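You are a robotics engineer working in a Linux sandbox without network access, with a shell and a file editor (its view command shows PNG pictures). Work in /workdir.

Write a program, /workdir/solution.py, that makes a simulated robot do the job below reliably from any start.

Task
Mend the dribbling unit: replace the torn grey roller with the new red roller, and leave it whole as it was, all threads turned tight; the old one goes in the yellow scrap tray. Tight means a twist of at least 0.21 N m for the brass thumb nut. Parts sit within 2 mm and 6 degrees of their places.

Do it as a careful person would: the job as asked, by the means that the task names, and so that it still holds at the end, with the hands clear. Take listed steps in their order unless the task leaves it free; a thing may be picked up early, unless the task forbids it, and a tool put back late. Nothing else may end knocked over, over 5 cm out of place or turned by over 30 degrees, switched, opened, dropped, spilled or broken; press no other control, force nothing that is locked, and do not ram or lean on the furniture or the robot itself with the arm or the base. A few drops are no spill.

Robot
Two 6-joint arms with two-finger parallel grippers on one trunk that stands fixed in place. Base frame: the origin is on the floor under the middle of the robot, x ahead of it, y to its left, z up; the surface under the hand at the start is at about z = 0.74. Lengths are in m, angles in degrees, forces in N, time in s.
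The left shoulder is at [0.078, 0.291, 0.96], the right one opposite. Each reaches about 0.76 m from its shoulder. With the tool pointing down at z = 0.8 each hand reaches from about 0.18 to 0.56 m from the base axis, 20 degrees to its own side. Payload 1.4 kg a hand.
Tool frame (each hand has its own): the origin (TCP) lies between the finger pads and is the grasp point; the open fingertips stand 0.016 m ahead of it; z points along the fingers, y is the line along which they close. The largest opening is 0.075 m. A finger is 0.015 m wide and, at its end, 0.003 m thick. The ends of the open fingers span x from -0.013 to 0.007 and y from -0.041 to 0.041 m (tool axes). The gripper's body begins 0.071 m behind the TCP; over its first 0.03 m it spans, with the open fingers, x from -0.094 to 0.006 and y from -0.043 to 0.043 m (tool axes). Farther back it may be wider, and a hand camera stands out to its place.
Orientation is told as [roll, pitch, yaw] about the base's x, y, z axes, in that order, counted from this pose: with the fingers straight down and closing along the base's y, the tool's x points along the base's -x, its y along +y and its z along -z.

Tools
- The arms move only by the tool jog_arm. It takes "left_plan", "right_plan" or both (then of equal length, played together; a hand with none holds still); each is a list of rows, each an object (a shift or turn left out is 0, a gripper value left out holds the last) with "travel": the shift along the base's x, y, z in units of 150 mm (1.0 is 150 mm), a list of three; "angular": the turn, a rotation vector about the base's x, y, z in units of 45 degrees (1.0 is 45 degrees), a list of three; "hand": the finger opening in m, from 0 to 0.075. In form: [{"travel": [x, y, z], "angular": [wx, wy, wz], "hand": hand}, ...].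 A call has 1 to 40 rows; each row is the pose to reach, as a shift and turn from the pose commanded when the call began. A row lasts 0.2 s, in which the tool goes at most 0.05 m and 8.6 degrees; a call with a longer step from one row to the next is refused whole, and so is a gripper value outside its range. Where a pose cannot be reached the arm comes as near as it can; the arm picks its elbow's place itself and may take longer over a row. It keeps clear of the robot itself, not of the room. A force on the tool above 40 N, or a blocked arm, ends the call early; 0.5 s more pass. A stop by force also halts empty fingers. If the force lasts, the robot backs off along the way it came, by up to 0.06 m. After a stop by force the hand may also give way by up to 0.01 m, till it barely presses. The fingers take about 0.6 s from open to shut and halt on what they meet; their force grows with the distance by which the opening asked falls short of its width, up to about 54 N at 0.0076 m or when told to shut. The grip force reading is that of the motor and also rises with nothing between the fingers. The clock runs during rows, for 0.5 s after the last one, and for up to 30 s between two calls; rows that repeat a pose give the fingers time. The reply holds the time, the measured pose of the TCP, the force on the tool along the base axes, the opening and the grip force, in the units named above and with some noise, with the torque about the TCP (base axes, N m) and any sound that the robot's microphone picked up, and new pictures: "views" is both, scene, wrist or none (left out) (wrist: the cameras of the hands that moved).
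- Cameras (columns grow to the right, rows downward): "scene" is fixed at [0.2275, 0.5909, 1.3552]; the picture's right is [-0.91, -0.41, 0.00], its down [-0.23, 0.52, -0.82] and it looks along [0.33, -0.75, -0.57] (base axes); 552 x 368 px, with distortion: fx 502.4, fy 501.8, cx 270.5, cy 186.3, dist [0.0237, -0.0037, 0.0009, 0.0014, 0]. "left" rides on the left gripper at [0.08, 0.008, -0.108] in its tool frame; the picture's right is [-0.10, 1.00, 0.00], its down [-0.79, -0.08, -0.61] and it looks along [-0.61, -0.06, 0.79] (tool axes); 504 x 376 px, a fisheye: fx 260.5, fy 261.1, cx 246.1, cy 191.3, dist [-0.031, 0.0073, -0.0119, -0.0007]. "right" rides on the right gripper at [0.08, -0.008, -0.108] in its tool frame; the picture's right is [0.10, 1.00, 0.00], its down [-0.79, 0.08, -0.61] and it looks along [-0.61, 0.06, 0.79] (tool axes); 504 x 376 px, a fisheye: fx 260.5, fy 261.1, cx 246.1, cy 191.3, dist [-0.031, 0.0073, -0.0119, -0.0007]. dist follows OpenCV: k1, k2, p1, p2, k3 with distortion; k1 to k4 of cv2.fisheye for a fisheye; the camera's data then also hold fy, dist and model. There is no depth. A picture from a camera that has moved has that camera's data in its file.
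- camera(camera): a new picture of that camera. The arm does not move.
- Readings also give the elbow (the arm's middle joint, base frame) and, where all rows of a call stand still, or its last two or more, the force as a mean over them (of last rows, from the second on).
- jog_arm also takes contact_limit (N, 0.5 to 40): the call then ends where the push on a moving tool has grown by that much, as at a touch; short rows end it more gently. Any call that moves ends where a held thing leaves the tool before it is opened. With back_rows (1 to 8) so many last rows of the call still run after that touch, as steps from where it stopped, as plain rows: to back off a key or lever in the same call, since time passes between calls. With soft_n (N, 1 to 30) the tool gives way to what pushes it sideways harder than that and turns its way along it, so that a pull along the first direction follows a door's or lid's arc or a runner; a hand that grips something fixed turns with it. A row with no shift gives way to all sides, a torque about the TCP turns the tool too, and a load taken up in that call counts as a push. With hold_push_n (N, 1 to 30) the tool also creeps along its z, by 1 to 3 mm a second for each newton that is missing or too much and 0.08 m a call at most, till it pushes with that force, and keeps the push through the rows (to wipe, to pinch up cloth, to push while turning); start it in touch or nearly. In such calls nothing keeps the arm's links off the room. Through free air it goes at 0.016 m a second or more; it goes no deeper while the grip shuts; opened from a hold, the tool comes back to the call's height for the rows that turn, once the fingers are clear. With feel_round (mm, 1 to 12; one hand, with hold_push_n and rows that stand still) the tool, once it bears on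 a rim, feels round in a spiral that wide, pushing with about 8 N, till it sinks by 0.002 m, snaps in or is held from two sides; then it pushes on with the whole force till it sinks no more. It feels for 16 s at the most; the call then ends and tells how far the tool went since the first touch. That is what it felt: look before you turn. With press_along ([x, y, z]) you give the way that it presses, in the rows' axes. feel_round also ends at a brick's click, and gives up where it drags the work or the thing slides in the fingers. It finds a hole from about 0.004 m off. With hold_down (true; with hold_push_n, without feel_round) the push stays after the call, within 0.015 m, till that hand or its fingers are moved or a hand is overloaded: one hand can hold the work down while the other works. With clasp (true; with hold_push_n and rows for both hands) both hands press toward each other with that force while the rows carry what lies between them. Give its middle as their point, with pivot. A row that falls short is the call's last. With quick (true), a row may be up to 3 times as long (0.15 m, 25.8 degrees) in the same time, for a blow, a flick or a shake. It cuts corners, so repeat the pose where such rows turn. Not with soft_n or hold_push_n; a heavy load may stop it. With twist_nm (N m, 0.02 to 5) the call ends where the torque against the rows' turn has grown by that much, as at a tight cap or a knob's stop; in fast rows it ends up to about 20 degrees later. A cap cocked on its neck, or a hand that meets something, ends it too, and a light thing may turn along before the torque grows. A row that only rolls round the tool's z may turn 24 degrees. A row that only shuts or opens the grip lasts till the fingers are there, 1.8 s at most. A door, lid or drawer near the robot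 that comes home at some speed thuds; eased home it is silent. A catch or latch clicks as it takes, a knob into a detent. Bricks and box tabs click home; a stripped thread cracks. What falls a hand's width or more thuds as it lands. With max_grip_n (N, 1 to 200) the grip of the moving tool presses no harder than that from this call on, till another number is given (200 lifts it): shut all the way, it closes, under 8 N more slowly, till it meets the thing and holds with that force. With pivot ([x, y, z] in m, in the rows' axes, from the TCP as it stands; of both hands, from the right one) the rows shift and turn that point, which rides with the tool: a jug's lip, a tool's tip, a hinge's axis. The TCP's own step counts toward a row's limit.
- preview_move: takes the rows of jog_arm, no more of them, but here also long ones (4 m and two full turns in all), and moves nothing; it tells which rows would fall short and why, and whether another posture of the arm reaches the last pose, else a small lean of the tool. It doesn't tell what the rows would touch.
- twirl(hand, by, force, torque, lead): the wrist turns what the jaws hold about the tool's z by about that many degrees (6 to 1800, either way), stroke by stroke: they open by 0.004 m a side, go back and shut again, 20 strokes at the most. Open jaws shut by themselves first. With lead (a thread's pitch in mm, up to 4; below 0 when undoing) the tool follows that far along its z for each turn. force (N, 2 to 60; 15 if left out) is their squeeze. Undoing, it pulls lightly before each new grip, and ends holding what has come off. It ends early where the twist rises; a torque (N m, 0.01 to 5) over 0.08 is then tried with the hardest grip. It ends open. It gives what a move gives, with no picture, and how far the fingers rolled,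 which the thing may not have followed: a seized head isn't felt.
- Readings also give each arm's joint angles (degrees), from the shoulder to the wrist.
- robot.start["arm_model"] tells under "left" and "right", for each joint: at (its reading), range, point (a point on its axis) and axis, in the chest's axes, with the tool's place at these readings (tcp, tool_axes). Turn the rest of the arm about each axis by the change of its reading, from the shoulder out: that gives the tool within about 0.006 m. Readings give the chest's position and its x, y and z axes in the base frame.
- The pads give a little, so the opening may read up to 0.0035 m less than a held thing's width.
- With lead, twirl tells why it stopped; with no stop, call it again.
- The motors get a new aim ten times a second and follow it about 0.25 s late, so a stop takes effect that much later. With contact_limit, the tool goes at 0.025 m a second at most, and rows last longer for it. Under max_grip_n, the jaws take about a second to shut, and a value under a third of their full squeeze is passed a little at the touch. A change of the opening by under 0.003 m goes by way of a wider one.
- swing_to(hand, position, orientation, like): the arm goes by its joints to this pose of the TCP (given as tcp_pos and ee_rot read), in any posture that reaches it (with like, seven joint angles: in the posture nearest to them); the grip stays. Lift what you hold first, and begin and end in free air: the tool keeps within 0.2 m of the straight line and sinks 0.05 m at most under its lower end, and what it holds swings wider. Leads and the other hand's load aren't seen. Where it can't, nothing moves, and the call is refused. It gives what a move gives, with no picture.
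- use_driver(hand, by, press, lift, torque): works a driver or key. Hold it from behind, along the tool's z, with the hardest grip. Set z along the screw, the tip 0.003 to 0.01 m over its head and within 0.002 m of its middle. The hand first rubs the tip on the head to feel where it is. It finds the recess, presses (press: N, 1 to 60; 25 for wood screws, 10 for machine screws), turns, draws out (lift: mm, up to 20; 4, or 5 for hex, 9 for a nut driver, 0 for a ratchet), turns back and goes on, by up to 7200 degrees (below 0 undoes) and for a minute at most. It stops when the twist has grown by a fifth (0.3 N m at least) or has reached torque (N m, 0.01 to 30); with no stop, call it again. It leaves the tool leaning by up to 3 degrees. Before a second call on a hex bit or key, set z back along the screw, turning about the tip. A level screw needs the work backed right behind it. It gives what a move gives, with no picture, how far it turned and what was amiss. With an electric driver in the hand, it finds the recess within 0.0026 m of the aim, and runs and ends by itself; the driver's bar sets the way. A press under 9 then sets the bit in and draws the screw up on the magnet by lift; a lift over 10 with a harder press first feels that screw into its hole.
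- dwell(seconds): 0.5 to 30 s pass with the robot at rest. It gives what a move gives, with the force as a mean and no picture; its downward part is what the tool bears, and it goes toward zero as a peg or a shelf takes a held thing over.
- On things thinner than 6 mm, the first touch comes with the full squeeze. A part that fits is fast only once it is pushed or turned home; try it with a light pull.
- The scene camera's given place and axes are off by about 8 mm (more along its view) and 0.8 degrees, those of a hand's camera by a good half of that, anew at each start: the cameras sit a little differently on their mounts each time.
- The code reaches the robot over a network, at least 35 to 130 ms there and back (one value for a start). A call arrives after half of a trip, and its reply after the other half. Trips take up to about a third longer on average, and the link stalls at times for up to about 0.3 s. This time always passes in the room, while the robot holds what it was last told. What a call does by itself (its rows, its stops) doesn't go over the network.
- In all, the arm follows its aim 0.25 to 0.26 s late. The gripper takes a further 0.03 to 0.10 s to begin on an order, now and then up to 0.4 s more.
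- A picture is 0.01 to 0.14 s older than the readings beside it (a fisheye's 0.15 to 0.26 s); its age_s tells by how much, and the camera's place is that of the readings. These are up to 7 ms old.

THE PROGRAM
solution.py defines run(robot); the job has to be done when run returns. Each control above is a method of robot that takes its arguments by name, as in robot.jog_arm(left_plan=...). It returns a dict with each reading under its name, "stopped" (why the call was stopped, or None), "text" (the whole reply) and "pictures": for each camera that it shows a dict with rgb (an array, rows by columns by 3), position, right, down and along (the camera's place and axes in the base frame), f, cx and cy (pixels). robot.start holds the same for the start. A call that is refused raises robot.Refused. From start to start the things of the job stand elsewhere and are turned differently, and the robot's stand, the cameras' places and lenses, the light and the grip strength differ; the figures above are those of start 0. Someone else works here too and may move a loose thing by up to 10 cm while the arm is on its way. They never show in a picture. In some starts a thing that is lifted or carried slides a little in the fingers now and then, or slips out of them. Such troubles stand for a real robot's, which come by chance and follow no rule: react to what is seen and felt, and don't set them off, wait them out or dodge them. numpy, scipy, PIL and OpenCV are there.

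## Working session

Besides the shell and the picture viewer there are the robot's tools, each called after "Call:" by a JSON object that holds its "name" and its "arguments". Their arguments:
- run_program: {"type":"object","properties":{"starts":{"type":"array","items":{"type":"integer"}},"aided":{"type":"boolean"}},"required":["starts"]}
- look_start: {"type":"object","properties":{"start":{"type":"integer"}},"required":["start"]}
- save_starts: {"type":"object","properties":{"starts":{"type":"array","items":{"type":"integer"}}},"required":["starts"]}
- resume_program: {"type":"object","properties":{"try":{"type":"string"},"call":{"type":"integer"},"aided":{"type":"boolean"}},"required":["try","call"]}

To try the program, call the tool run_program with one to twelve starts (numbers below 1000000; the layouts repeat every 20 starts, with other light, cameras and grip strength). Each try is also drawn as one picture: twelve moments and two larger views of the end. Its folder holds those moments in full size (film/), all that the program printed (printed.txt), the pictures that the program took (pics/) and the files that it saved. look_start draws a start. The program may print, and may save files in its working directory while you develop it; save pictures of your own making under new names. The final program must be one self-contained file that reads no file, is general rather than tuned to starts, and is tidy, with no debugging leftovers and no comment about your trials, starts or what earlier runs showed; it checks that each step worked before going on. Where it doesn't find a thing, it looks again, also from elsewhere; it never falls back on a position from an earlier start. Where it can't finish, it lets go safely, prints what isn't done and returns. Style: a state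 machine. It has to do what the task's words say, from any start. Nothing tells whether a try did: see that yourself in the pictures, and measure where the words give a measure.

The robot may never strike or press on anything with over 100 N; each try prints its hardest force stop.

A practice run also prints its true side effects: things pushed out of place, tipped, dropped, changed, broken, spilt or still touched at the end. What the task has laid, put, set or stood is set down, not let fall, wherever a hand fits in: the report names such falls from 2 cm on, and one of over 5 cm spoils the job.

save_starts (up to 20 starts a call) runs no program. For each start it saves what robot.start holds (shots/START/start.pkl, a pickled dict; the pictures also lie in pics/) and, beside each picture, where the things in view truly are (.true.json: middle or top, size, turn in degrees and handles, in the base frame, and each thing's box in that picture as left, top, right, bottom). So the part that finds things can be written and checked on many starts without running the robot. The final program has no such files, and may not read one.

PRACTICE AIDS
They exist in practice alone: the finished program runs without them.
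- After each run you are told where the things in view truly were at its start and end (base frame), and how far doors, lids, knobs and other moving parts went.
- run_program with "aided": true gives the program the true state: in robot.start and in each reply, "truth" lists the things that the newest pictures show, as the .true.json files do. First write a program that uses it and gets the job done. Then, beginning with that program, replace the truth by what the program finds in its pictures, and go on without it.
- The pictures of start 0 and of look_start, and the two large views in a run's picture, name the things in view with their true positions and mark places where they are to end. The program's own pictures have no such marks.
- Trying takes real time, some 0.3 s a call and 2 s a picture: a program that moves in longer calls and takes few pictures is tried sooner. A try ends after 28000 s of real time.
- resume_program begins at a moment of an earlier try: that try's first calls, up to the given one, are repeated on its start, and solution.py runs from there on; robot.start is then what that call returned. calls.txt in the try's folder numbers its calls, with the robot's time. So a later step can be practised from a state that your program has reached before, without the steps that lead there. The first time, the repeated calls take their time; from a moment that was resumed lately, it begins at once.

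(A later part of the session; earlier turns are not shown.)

View /workdir/v/a.png

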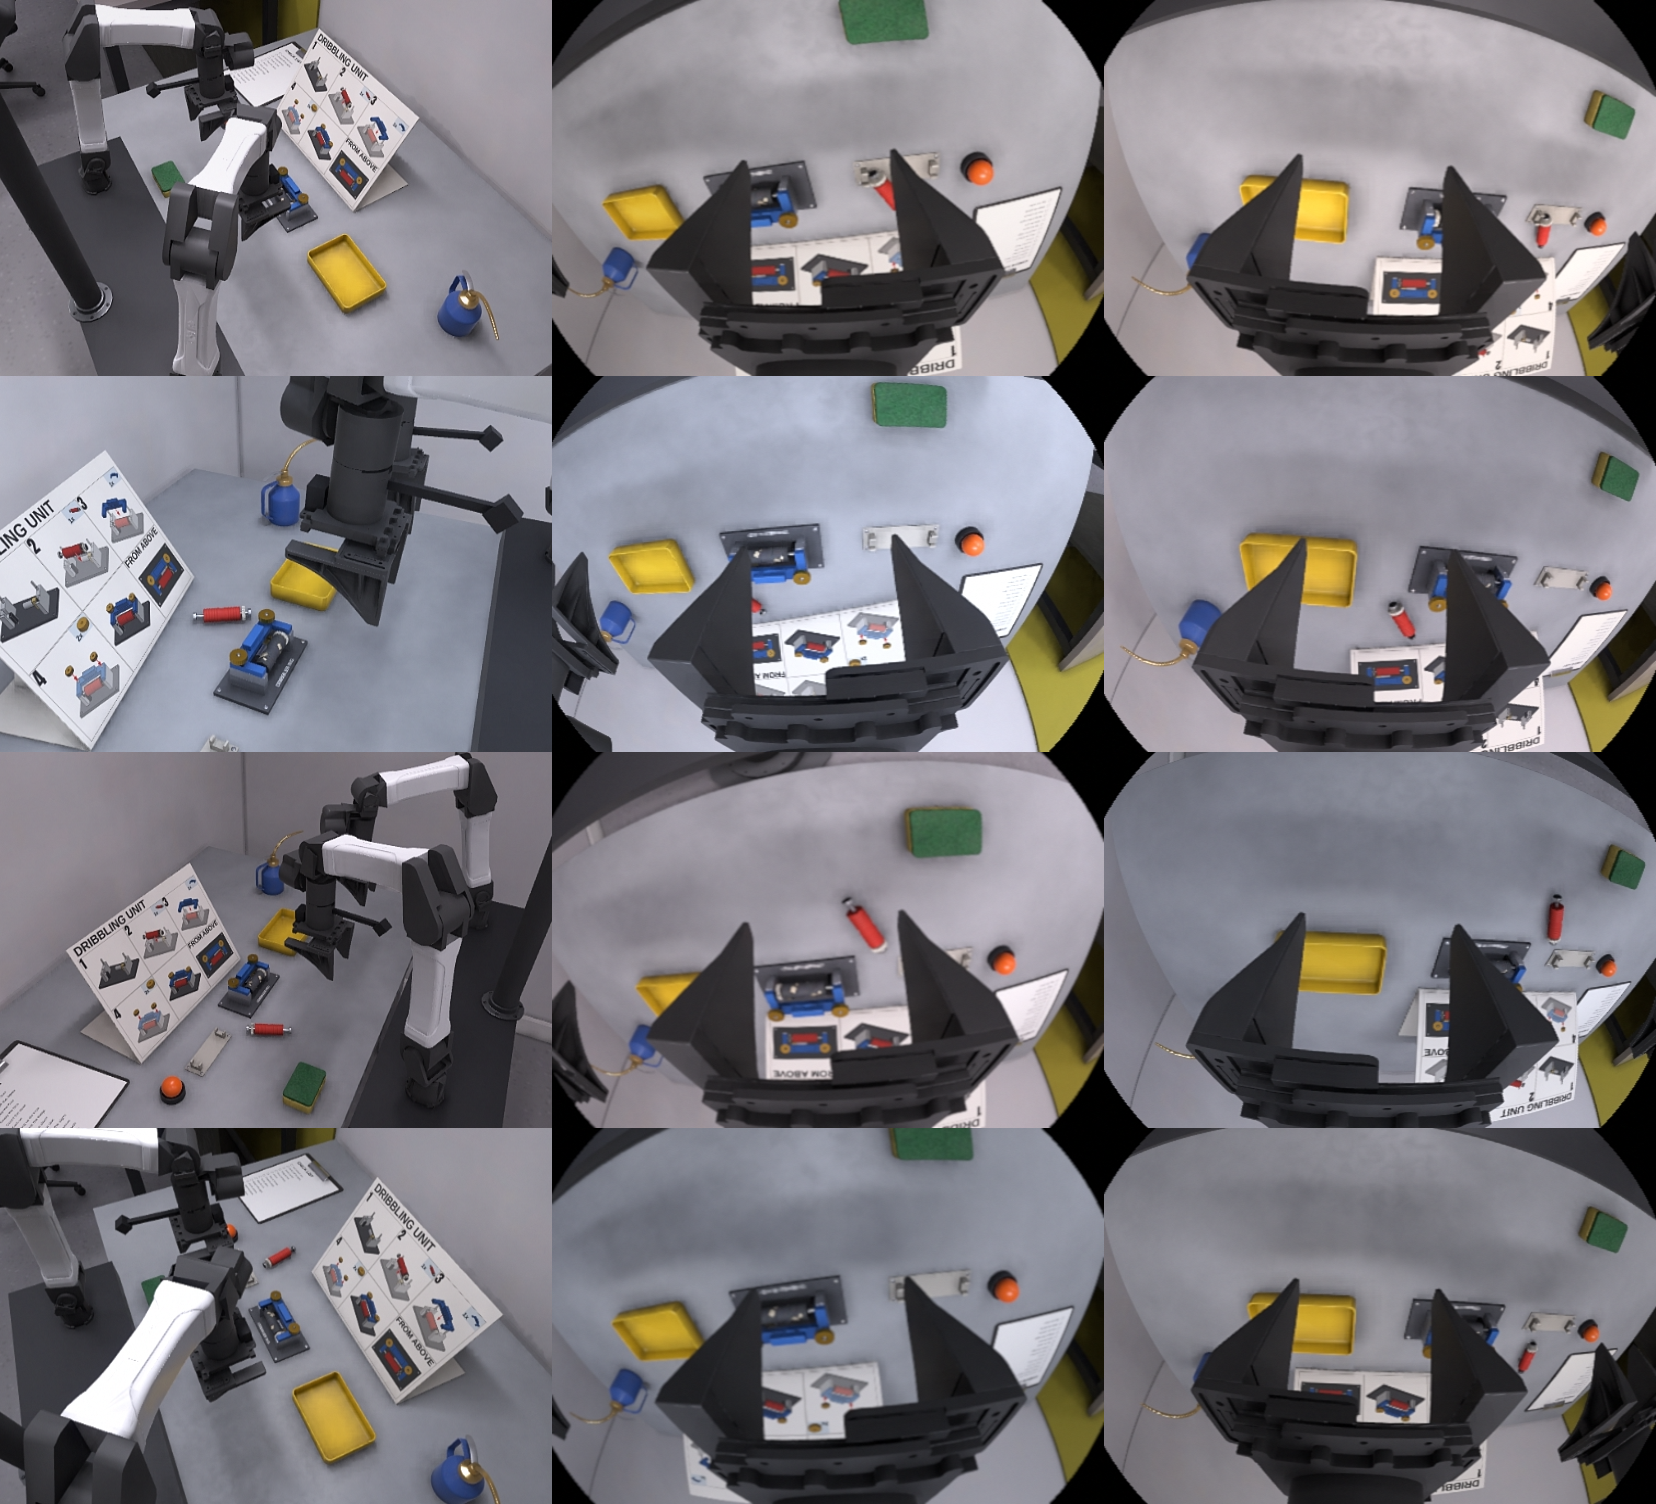

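```bash
mkdir -p /workdir/dev && cd /workdir/dev && cat > kin.py <<'EOF'
import numpy as np
from scipy.spatial.transform import Rotation as Rot
from scipy.optimize import least_squares
R0=np.diag([-1.,1,-1])
def rpy2R(rpy): return Rot.from_euler('xyz',rpy,degrees=True).as_matrix()@R0
def R2rpy(R): return Rot.from_matrix(R@R0.T).as_euler('xyz',degrees=True)
def rv(v): return Rot.from_rotvec(v).as_matrix()
def toolR(yaw,pitch,roll=0):
    return Rot.from_euler('xyz',[roll,-pitch,yaw],degrees=True).as_matrix()@R0
class Arm:
    def __init__(s,m,chest):
        idx=[0,1,3,4,5,6]
        s.at=np.array(m['at'])[idx]; s.range=np.array(m['range'])[idx]
        s.pt=np.array(m['point'])[idx]+chest; ax=np.array(m['axis'])[idx]; s.ax=ax/np.linalg.norm(ax,axis=1)[:,None]
        s.tcp=np.array(m['tcp'])+chest; s.R=Rot.from_matrix(np.array(m['tool_axes']).T).as_matrix()
    def fk(s,q):
        R=np.eye(3);t=np.zeros(3); pts=[];axs=[]
        for i in range(6):
            pts.append(R@s.pt[i]+t); axs.append(R@s.ax[i])
            Ri=rv(s.ax[i]*np.radians(q[i]-s.at[i]))
            t=t+R@(s.pt[i]-Ri@s.pt[i]); R=R@Ri
        return R@s.tcp+t,R@s.R,np.array(pts),np.array(axs)
    def ik(s,p,R,q0=None,it=60):
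        q=np.array(s.at if q0 is None else q0,float)
        for k in range(it):
            pp,RR,pts,axs=s.fk(q)
            e=np.r_[p-pp,0.2*Rot.from_matrix(R@RR.T).as_rotvec()]
            if np.linalg.norm(e)<1e-5: break
            J=np.vstack([np.cross(axs,pp-pts).T,0.2*axs.T])
            dq=np.degrees(np.linalg.solve(J.T@J+1e-5*np.eye(6),J.T@e))
            dq*=min(1,20/np.abs(dq).max())
            q=np.clip(q+dq,s.range[:,0],s.range[:,1]); q[2]=max(q[2],15)
        return q,np.linalg.norm(e)
EOF
python3 -c "
from kin import *
import pickle
np.set_printoptions(precision=1,suppress=True,linewidth=200)
s=pickle.load(open('../shots/0/start.pkl','rb'))
A={h:Arm(s['arm_model'][h],np.array(s['chest position'])) for h in ('left','right')}
s2=pickle.load(open('../shots/4/start.pkl','rb'))
print(A['left'].fk(np.array(s2['left_joint angles'])[[0,1,3,4,5,6]])[0]*1000,s2['left_tcp_pos'])
for p in ([0.507,0.102,0.803],[0.507,-0.002,0.803],[0.557,0.048,0.803]):
  for pitch in (0,10,20,30,40):
    out=''
    for yaw in range(-150,151,10):
        q,e=A['left'].ik(np.array(p),toolR(yaw,pitch))
        out+= ('%3d '%q[2]) if e<1e-3 else '  . '
    print(p,'%2d'%pitch,out)
print(' '*25,''.join('%4d'%y for y in range(-150,151,10)))
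"
```

```text
[ 253.   467.3 1021.8] [0.2528, 0.4672, 1.0219]
[0.507, 0.102, 0.803]  0   .  68  64  60  56  51  46  41  35  28  20   .   .   .   .  16  27  33  39  45  50  55  59  63  67   .   .   .   .   .   . 
[0.507, 0.102, 0.803] 10   .  59  59  58  58  58  58  58  58  58  58  57  57  57  57  57  58  58  58  58  58  58  58  58  59   .   .   .   .   .   . 
[0.507, 0.102, 0.803] 20   .   .  50  55  59  63  67  70  72  75  76  77  78  78  77  77  75  73  71  67  64  60  56  51  47   .   .   .   .   .   . 
[0.507, 0.102, 0.803] 30   .   .  37  49  59  67  74  79  84  88  91  93  94  94  93  91  89  85  81  75  68  61  52  40   .   .   .   .   .   .   . 
[0.507, 0.102, 0.803] 40   .   .   .  40  57  69  79  87  94  99 103 106 107 107 106 104 100  95  89  81  71  60  44   .   .   .   .   .   .   .   . 
[0.507, -0.002, 0.803]  0  33  18   .   .   .   .   .   .   .   .   .   .   .   .   .   .   .   .   .   .   .   .   .  31   .   .   .   .   .   .   . 
[0.507, -0.002, 0.803] 10   .   .   .   .   .   .   .   .   .   .   .   .   .   .   .   .   .   .   .   .   .   .   .   .   .   .   .   .   .   .   . 
[0.507, -0.002, 0.803] 20   .   .   .   .   .  30  38  43  47  50  52  53  53  52  50  48  44  39  32  15   .   .   .   .   .   .   .   .   .   .   . 
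[0.507, -0.002, 0.803] 30   .   .   .   .  31  46  55  62  67  71  73  75  75  74  72  68  63  57  48  35   .   .   .   .   .   .   .   .   .   .   . 
[0.507, -0.002, 0.803] 40   .   .   .   .  37  55  67  75  82  86  89  91  91  90  87  83  77  69  58  42   .   .   .   .   .   .   .   .   .   .   . 
[0.557, 0.048, 0.803]  0   .   .   .   .   .   .   .   .   .   .   .   .   .   .   .   .   .   .   .   .   .   .   .   .   .   .   .   .   .   .   . 
[0.557, 0.048, 0.803] 10   .   .   .   .   .   .   .   .   .   .   .   .   .   .   .   .   .   .   .   .   .   .   .   .   .   .   .   .   .   .   . 
[0.557, 0.048, 0.803] 20   .   .   .   .   .   .   .   .  23  31  35  38  39  39  37  34  29   .   .   .   .   .   .   .   .   .   .   .   .   .   . 
[0.557, 0.048, 0.803] 30   .   .   .   .   .   .  33  46  54  60  63  66  67  67  65  62  58  51  42  24   .   .   .   .   .   .   .   .   .   .   . 
[0.557, 0.048, 0.803] 40   .   .   .   .   .  20  48  61  70  76  80  83  84  84  82  79  74  67  57  41   .   .   .   .   .   .   .   .   .   .   . 
                          -150-140-130-120-110-100 -90 -80 -70 -60 -50 -40 -30 -20 -10   0  10  20  30  40  50  60  70  80  90 100 110 120 130 140 150
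```

```bash
cd /workdir && cat > dev/base.py <<'EOF'
import pickle, os
class Bot:
    def __init__(s,robot):
        s.r=robot; s.last=robot.start; s.log=[]
        s.cmd={h:s.pose(h) for h in ('left','right')}
    def pose(s,h): return np.array(s.last[h+'_tcp_pos']),rpy2R(s.last[h+'_ee_rot'])
    def take(s,rep):
        s.last={**s.last,**rep}; return rep
    def move(s,h,p,R,hand=None,step=0.03,ang=7,hold=0,**kw):
        p0,Rc=s.cmd[h]; d=np.array(p)-p0; w=Rot.from_matrix(R@Rc.T).as_rotvec()
        n=int(max(1,np.ceil(np.linalg.norm(d)/step),np.ceil(np.degrees(np.linalg.norm(w))/ang)))
        rows=[]
        for k in list(range(1,n+1))+[n]*hold:
            row={'travel':list(d*k/n/0.15),'angular':list(np.degrees(w)*k/n/45)}
            if hand is not None: row['hand']=hand
            rows.append(row)
        rep=s.take(s.r.jog_arm(**{h+'_plan':rows},**kw))
        s.cmd[h]=(np.array(p),R)
        pm,Rm=s.pose(h)
        print(h,'to',np.round(p,4),'err mm',np.round((pm-p)*1000,1),'deg',np.round(np.degrees(Rot.from_matrix(Rm@R.T).as_rotvec()),1),'F',rep[h+'_ft_force'],'T',rep[h+'_torque'],'open',rep[h+'_opening'],rep[h+'_grip_force'],rep['stopped'])
        return rep
    def shot(s,cam,tag=''):
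        rep=s.take(s.r.camera(camera=cam))
        s.log.append(dict(cam=cam,tag=tag,pic=rep['pictures'][cam],read={k:v for k,v in s.last.items() if k not in('pictures',)}))
        return rep['pictures'][cam]
    def save(s,name='log.pkl'):
        pickle.dump(s.log,open(name,'wb'))
EOF
cat > dev/p1.py <<'EOF'
def run(robot):
    import os; print(os.getcwd(), os.listdir('.'), os.path.exists('/workdir/dev'))
    b=Bot(robot)
    T={t['name']:t for t in robot.start['truth'] if 'centre' in t}
    c=np.array(T['blue clamp bridge']['centre'])
    b.move('right',[0.3,-0.3,1.0],toolR(0,0))
    h='left'
    rep=b.move(h,c+[-0.05,0,0.12],toolR(0,0)); print(rep['text']); print(rep.keys())
    b.shot(h); print(b.last['text'])
    for d,yaw,pitch in [([-0.03,0,0.06],0,0),([0.0,0,0.05],0,15),([0.016,0.052,0.05],0,30),([0.016,-0.052,0.05],0,30),([0.016,-0.052,0.05],-60,30),([0.016,-0.052,0.05],30,30),([0.016,0.052,0.05],30,30),([0.016,0.052,0.05],-80,20),([0.0,0.0,0.06],-90,10),([0.0,0.0,0.06],-30,10),([0.0,0.0,0.06],60,10)]:
        b.move(h,c+d,toolR(yaw,pitch),hold=2); b.shot(h)
    b.shot('scene')
    b.save()
EOF
cat dev/kin.py dev/base.py dev/p1.py > solution.py
```

```text
(no output)
```

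Call:
{"name": "run_program", "arguments": {"starts": [2], "aided": true}}

```text
start 2: the program ran to its end; ended at 32 s after 26 calls; force stops 0; side effects: none; picture: runs/003_start2/film.png
truly, at the start (base frame, m): new red roller middle [0.512, 0.177, 0.753], turned 9.0 degrees; blue clamp bridge middle [0.491, 0.05, 0.797], turned -90.0 degrees; brass thumb nut middle [0.507, 0.102, 0.803], turned -90.0 degrees; brass thumb nut middle [0.507, -0.002, 0.803], turned -90.0 degrees; torn grey roller middle [0.476, 0.05, 0.778], turned -90.0 degrees; yellow scrap tray top [0.5, -0.21, 0.744], turned -90.0 degrees; sponge middle [0.24, 0.27, 0.756]; yellow scrap tray middle [0.5, -0.21, 0.757], turned -90.0 degrees; orange ball middle [0.49, 0.4, 0.765], turned -90.0 degrees
truly, at the end (base frame, m): new red roller middle [0.512, 0.177, 0.753], turned 9.0 degrees; blue clamp bridge middle [0.491, 0.05, 0.797], turned -90.0 degrees; brass thumb nut middle [0.507, 0.102, 0.803], turned -90.0 degrees; brass thumb nut middle [0.507, -0.002, 0.803], turned -90.0 degrees; torn grey roller middle [0.476, 0.05, 0.778], turned -90.0 degrees; yellow scrap tray top [0.5, -0.21, 0.744], turned -90.0 degrees; leaflet middle [0.755, -0.008, 0.873], turned -95.0 degrees; yellow scrap tray middle [0.5, -0.21, 0.757], turned -90.0 degrees; sponge middle [0.24, 0.27, 0.756]; orange ball middle [0.49, 0.4, 0.765], turned -90.0 degrees; oil can middle [0.64, -0.45, 0.833], turned 60.0 degrees
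its end (1 is at the shoulder); short by 0.006 m and 0.0 degrees)
right_tcp_pos: [0.3004, -0.3006, 0.9989]
right_ee_rot: [-0.2, -0.3, -0.3]
right_ft_force: [-2.0, -1.2, -0.8]
right_torque: [-0.03, -0.02, -0.03]
right_opening: 0.0748
right_grip_force: 0.0
right_joint angles: [0.0, 2.4, 0.0, 97.7, 79.6, 90.2, 0.3]
right_elbow: [0.0911, -0.2994, 1.2243]
left joints allow a turn about the tool's z of: [0.0, -90.0]
chest position: [-0.0001, 0.0, 0.9601]
chest axes: [[1.0, 0.0, 0.0], [0.0, 1.0, 0.0], [0.0, 0.0, 1.0]]
dict_keys(['stopped', 'text', 'clock', 'left_tcp_pos', 'left_ee_rot', 'left_ft_force', 'left_torque', 'left_opening', 'left_grip_force', 'left_joint angles', 'left_elbow', 'left hand out of reach, approached as far as the arm can', 'right_tcp_pos', 'right_ee_rot', 'right_ft_force', 'right_torque', 'right_opening', 'right_grip_force', 'right_joint angles', 'right_elbow', "left joints allow a turn about the tool's z of", 'chest position', 'chest axes', 'truth', 'pictures'])
taken
left to [0.461 0.05  0.857] err mm [-5.2  3.2  2.2] deg [-0.3  0.1  0.1] F [-8.6, 3.3, 0.1] T [-0.02, 0.05, -0.01] open 0.0749 0.1 None
left to [0.491 0.05  0.847] err mm [-7.   3.3 -1.9] deg [-0.2  0.8  0.1] F [6.0, -3.0, -0.8] T [0.01, 0.08, 0.0] open 0.0749 0.1 None
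left to [0.507 0.102 0.847] err mm [-7.3  2.1 -1. ] deg [-0.4  0.8  0.3] F [4.1, -3.0, 0.5] T [-0.06, 0.05, 0.03] open 0.0749 0.0 None
left to [ 0.507 -0.002  0.847] err mm [-4.   0.4  5.3] deg [-0.6 -0.3 -0.5] F [-5.0, 4.5, -0.2] T [-0.06, 0.0, -0.06] open 0.0749 0.1 None
left to [ 0.507 -0.002  0.847] err mm [-2.9  2.7  3. ] deg [-0.1 -0.4  0.7] F [-6.0, 3.0, 0.4] T [-0.04, -0.08, 0.03] open 0.0749 0.0 None
left to [ 0.507 -0.002  0.847] err mm [-4.2  1.5  2.8] deg [-0.7 -0.3 -0.8] F [-5.9, 6.2, -1.0] T [-0.05, 0.01, -0.04] open 0.0749 0.0 None
left to [0.507 0.102 0.847] err mm [-6.4  5.2 -0.8] deg [0.6 0.2 0.5] F [4.5, -2.6, -0.2] T [0.04, 0.01, 0.07] open 0.0749 0.0 None
left to [0.507 0.102 0.847] err mm [-3.3  3.3  2.3] deg [-0.1 -0.4  0.4] F [-5.9, 1.7, -0.2] T [0.01, -0.03, 0.01] open 0.0749 0.0 None
left to [0.491 0.05  0.857] err mm [-5.3  1.4  1.1] deg [-0.5  0.5  0.5] F [2.7, -1.2, 1.4] T [-0.03, 0.08, 0.02] open 0.0749 0.0 None
left to [0.491 0.05  0.857] err mm [-6.8  2.9 -0.5] deg [-0.2  0.5 -0.6] F [2.2, -1.3, -1.2] T [0.01, 0.01, -0.07] open 0.0749 0.0 None
left to [0.491 0.05  0.857] err mm [-4.5  1.8  0.9] deg [-0.1 -0.  -0.5] F [-3.4, 1.3, -1.2] T [-0.03, -0.04, -0.04] open 0.0749 0.1 None
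```

```bash
cd /workdir; ls -R runs/003_start2 | head -60; head -c 2500 runs/003_start2/printed.txt; head -5 runs/003_start2/calls.txt | cut -c1-300
```

```text
runs/003_start2:
calls.txt
film
film.png
log.pkl
pics
printed.txt
solution.py

runs/003_start2/film:
00_0s.png
01_6s.png
02_6s.png
03_11s.png
04_17s.png
05_17s.png
06_23s.png
07_23s.png
08_32s.png
09_32s.png
10_32s.png
11_32s.png

runs/003_start2/pics:
000_left.json
000_left.png
000_right.json
000_right.png
000_scene.json
000_scene.png
003_left.json
003_left.png
006_left.json
006_left.png
008_left.json
008_left.png
010_left.json
010_left.png
013_left.json
013_left.png
015_left.json
015_left.png
018_left.json
018_left.png
020_left.json
020_left.png
023_left.json
023_left.png
025_left.json
025_left.png
027_left.json
027_left.png
030_left.json
030_left.png
031_scene.json
031_scene.png
/workdir/runs/003_start2 ['.link', 'solution.py', 'printed.txt', 'pics'] True
right to [ 0.3 -0.3  1. ] err mm [ 0.5  0.4 -0.7] deg [-0.4 -0.4 -1.1] F [-2.9, 0.2, -1.7] T [0.0, 0.01, 0.0] open 0.0748 0.1 None
left to [0.441 0.05  0.917] err mm [0.4 0.6 0.1] deg [-1.1 -1.3 -0.6] F [-3.5, 3.2, -1.0] T [-0.01, 0.0, -0.04] open 0.0749 0.1 None
clock: 4.0
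left_tcp_pos: [0.4414, 0.0506, 0.9171]
left_ee_rot: [-1.1, -1.3, -0.6]
left_ft_force: [-3.5, 3.2, -1.0]
left_torque: [-0.01, 0.0, -0.04]
left_opening: 0.0749
left_grip_force: 0.1
left_joint angles: [30.3, 56.2, 0.0, 35.8, 86.3, 89.7, 29.7]
left_elbow: [0.2703, 0.1803, 1.1075]
left hand out of reach, approached as far as the arm can: row 6 (row 6: joint 4 at its end (1 is at the shoulder); short by 0.006 m and 0.0 degrees)
right_tcp_pos: [0.3004, -0.3006, 0.9989]
right_ee_rot: [-0.2, -0.3, -0.3]
right_ft_force: [-2.0, -1.2, -0.8]
right_torque: [-0.03, -0.02, -0.03]
right_opening: 0.0748
right_grip_force: 0.0
right_joint angles: [0.0, 2.4, 0.0, 97.7, 79.6, 90.2, 0.3]
right_elbow: [0.0911, -0.2994, 1.2243]
left joints allow a turn about the tool's z of: [0.0, -90.0]
chest position: [-0.0001, 0.0, 0.9601]
chest axes: [[1.0, 0.0, 0.0], [0.0, 1.0, 0.0], [0.0, 0.0, 1.0]]
dict_keys(['stopped', 'text', 'clock', 'left_tcp_pos', 'left_ee_rot', 'left_ft_force', 'left_torque', 'left_opening', 'left_grip_force', 'left_joint angles', 'left_elbow', 'left hand out of reach, approached as far as the arm can', 'right_tcp_pos', 'right_ee_rot', 'right_ft_force', 'right_torque', 'right_opening', 'right_grip_force', 'right_joint angles', 'right_elbow', "left joints allow a turn about the tool's z of", 'chest position', 'chest axes', 'truth', 'pictures'])
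taken
left to [0.461 0.05  0.857] err mm [-5.2  3.2  2.2] deg [-0.3  0.1  0.1] F [-8.6, 3.3, 0.1] T [-0.02, 0.05, -0.01] open 0.0749 0.1 None
left to [0.491 0.05  0.847] err mm [-7.   3.3 -1.9] deg [-0.2  0.8  0.1] F [6.0, -3.0, -0.8] T [0.01, 0.08, 0.0] open 0.0749 0.1 None
left to [0.507 0.102 0.847] err mm [-7.3  2.1 -1. ] deg [-0.4  0.8  0.3] F [4.1, -3.0, 0.5] T [-0.06, 0.05, 0.03] open 0.0749 0.0 None
left to [ 0.507 -0.002  0.847] err mm [-4.   0.4  5.3] deg [-0.6 -0.3 -0.5] F [-5.0, 4.5, -0.2] T [-0.06, 0.0, -0.06] open 0.0749 0.1 None
left to [ 0.507 -0.002  0.847] err mm [-2.9  2.7  3. ] deg [-0.1 -0.4  0.7] F [-6.0, 3.0, 0.4] T [-0.04, -0.08, 0.03] open 0.0749 0.0 None
left to [ 0.507 -0.002  0.847] err mm [-4.2  1.5  2.8] deg [-0.7 -0.3 -0.8] F [-5.9, 6.2, -1.0] T [-0.051 2.2 s jog_arm
2 4.0 s jog_arm
3 4.0 s camera
4 5.6 s jog_arm
5 5.7 s camera
```

View /workdir/runs/003_start2/film.png

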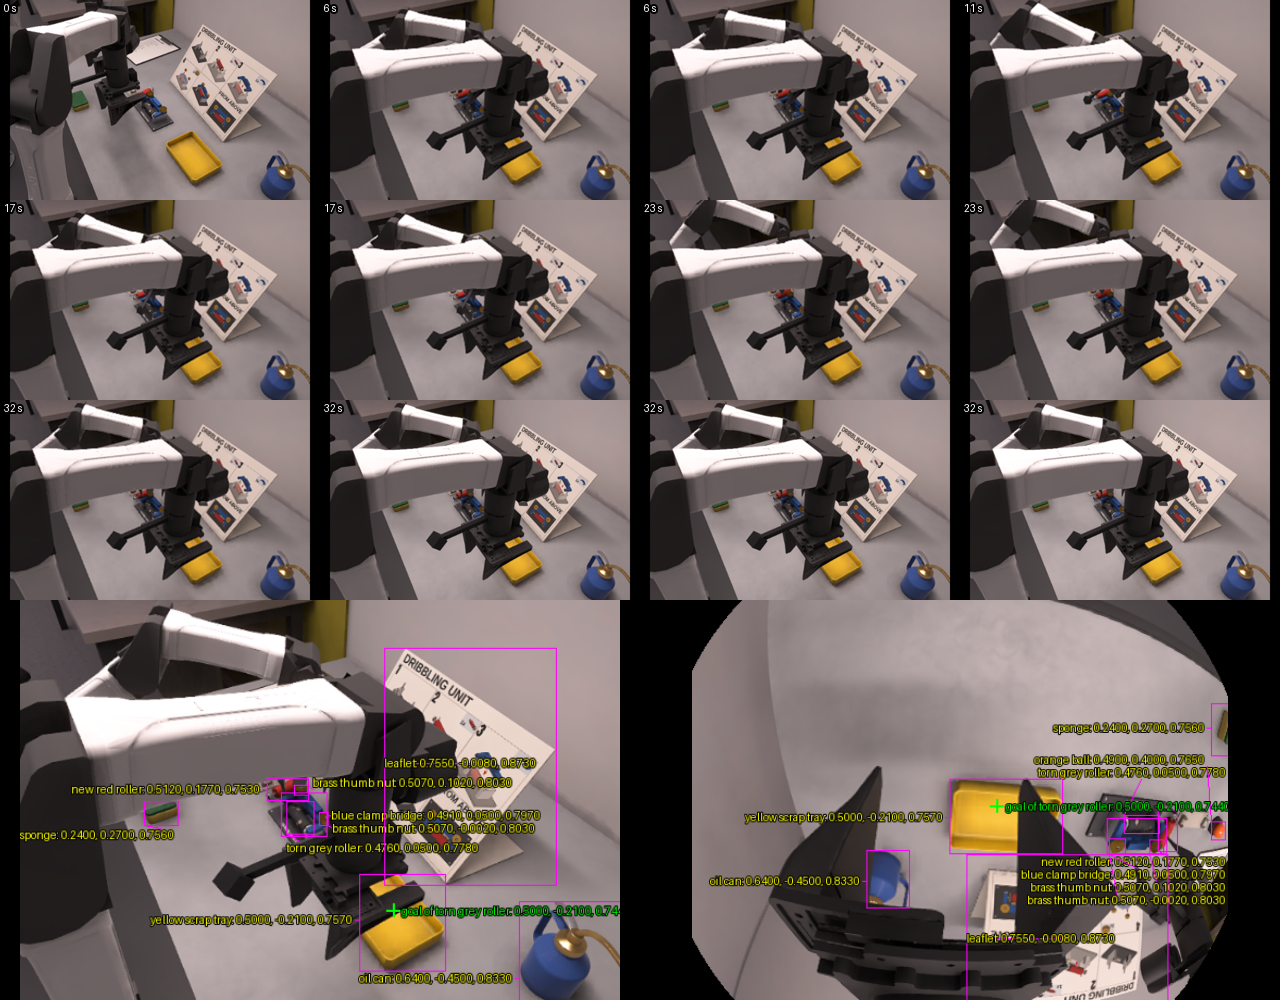

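```bash
cd /workdir; cat > dev/mont.py <<'EOF'
import cv2,numpy as np,sys,glob
def mont(ims,out,cols=3,scale=1,labels=None):
    ims=[cv2.resize(i,None,fx=scale,fy=scale,interpolation=cv2.INTER_CUBIC) if scale!=1 else i.copy() for i in ims]
    H=max(i.shape[0] for i in ims);W=max(i.shape[1] for i in ims)
    cols=min(cols,len(ims)); rows=(len(ims)+cols-1)//cols
    M=np.zeros((rows*H,cols*W,3),np.uint8)
    for k,i in enumerate(ims):
        cv2.putText(i,str(labels[k] if labels else k),(4,18),0,0.6,(0,255,0),2)
        M[k//cols*H:k//cols*H+i.shape[0],k%cols*W:k%cols*W+i.shape[1]]=i
    cv2.imwrite(out,M)
if __name__=='__main__':
    fs=sys.argv[3:]
    mont([cv2.imread(f) for f in fs],'/workdir/v/a.png',int(sys.argv[1]),float(sys.argv[2]),[f.split('/')[-1][:-4] for f in fs])
EOF
python3 dev/mont.py 3 1 $(ls runs/003_start2/pics/*left.png | tail -12)
```

```text
(no output)
```

View /workdir/v/a.png

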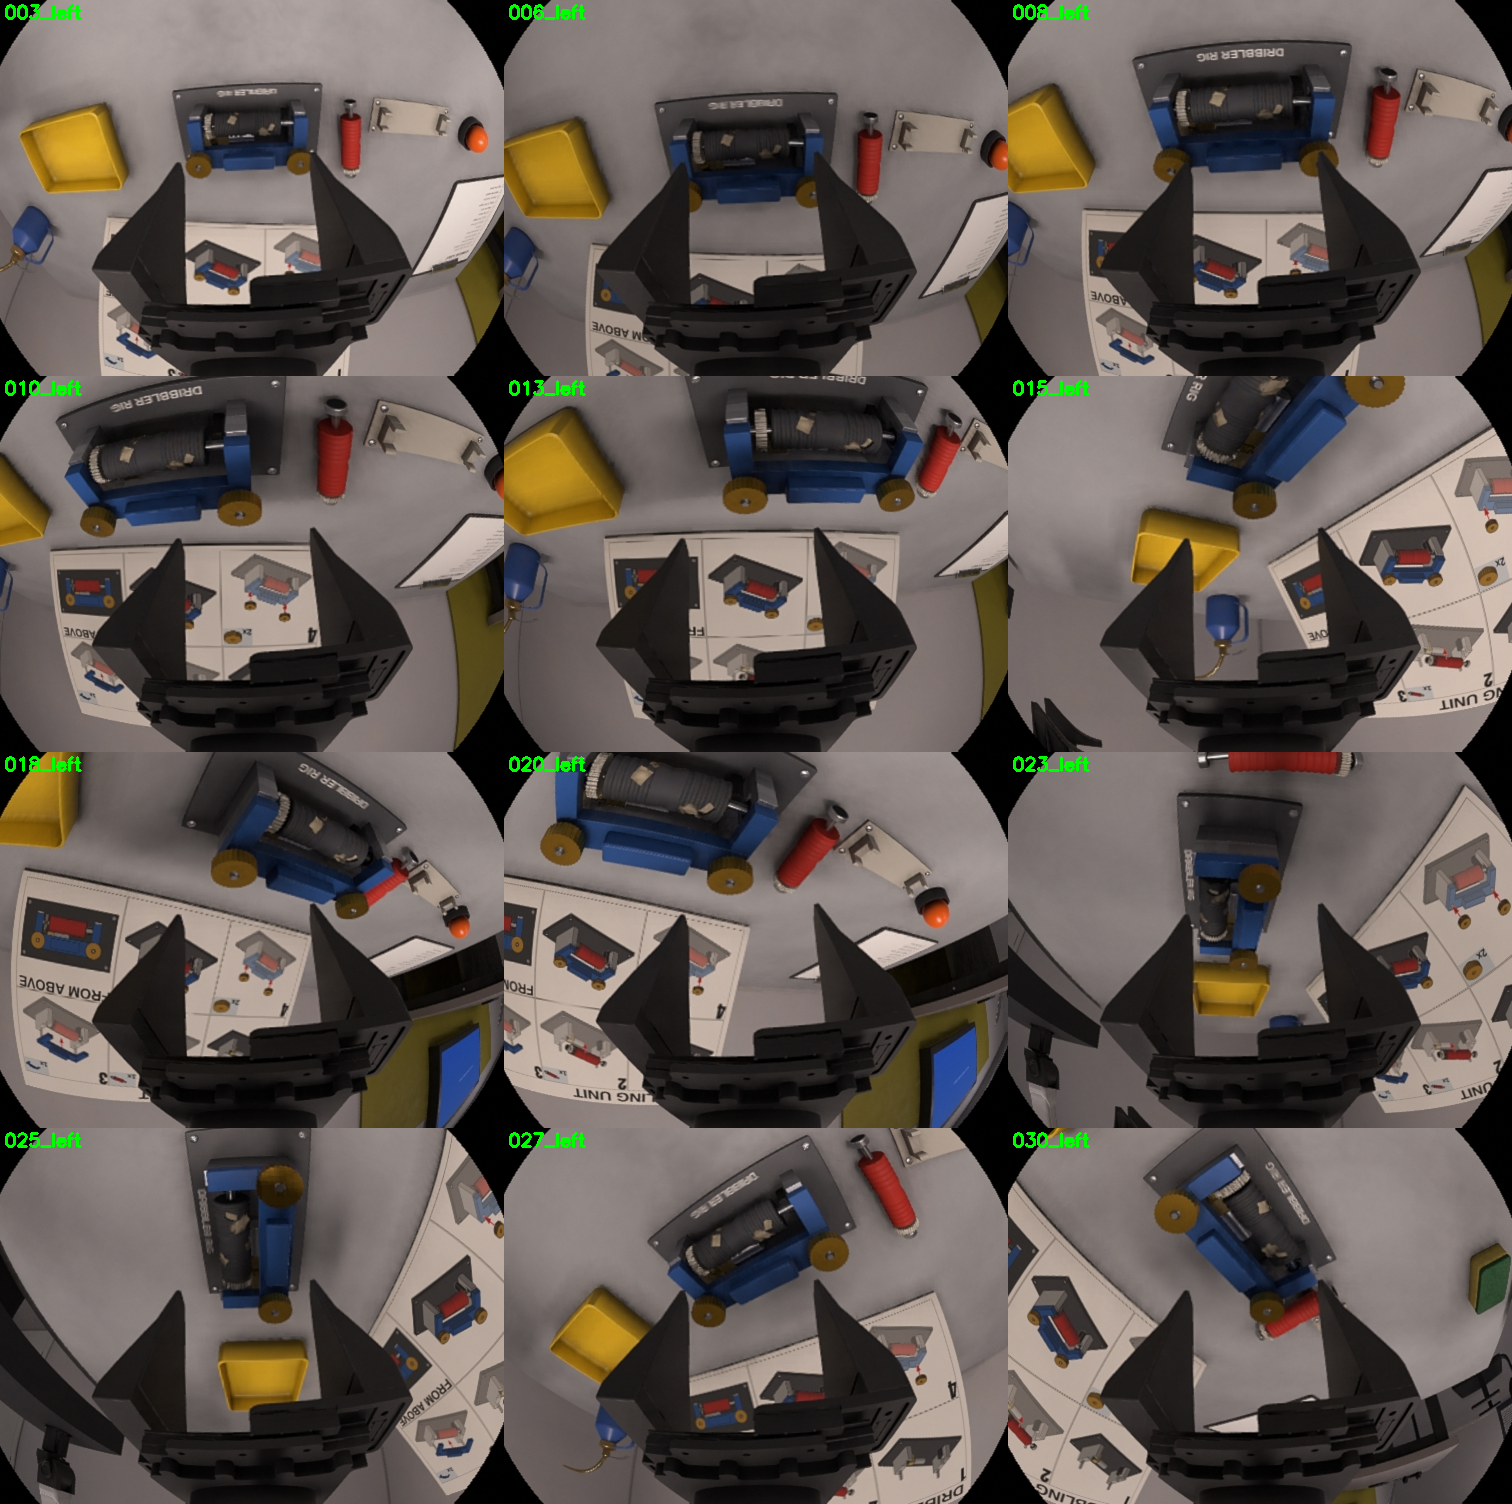

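```bash
cd /workdir; cat > dev/crop.py <<'EOF'
import cv2,numpy as np,sys
from mont import mont
def crop(f,x0,y0,x1,y1,s,gamma=0.6,grid=False):
    im=cv2.imread(f) if isinstance(f,str) else f
    im=(255*(im/255.)**gamma).astype(np.uint8)
    c=cv2.resize(im[y0:y1,x0:x1],None,fx=s,fy=s,interpolation=cv2.INTER_CUBIC)
    if grid:
        for x in range((x0+9)//10*10,x1,10):
            X=int((x-x0+.5)*s); cv2.line(c,(X,0),(X,6),(0,255,255),1)
            if x%20==0: cv2.putText(c,str(x),(X-12,18),0,0.4,(0,255,255),1)
        for y in range((y0+9)//10*10,y1,10):
            Y=int((y-y0+.5)*s); cv2.line(c,(0,Y),(6,Y),(0,255,255),1)
            if y%20==0: cv2.putText(c,str(y),(8,Y+4),0,0.4,(0,255,255),1)
    return c
EOF
cd dev; python3 -c "
from crop import *
d='../runs/003_start2/pics/'
mont([crop(d+'008_left.png',110,30,410,190,5),crop(d+'010_left.png',50,0,350,170,5)],'../v/a.png',1)
mont([crop(d+'023_left.png',160,20,320,230,4),crop(d+'025_left.png',170,0,330,210,4),crop(d+'018_left.png',180,0,390,180,4),crop(d+'030_left.png',125,0,335,210,4)],'../v/b.png',2)
"
```

```text
(no output)
```

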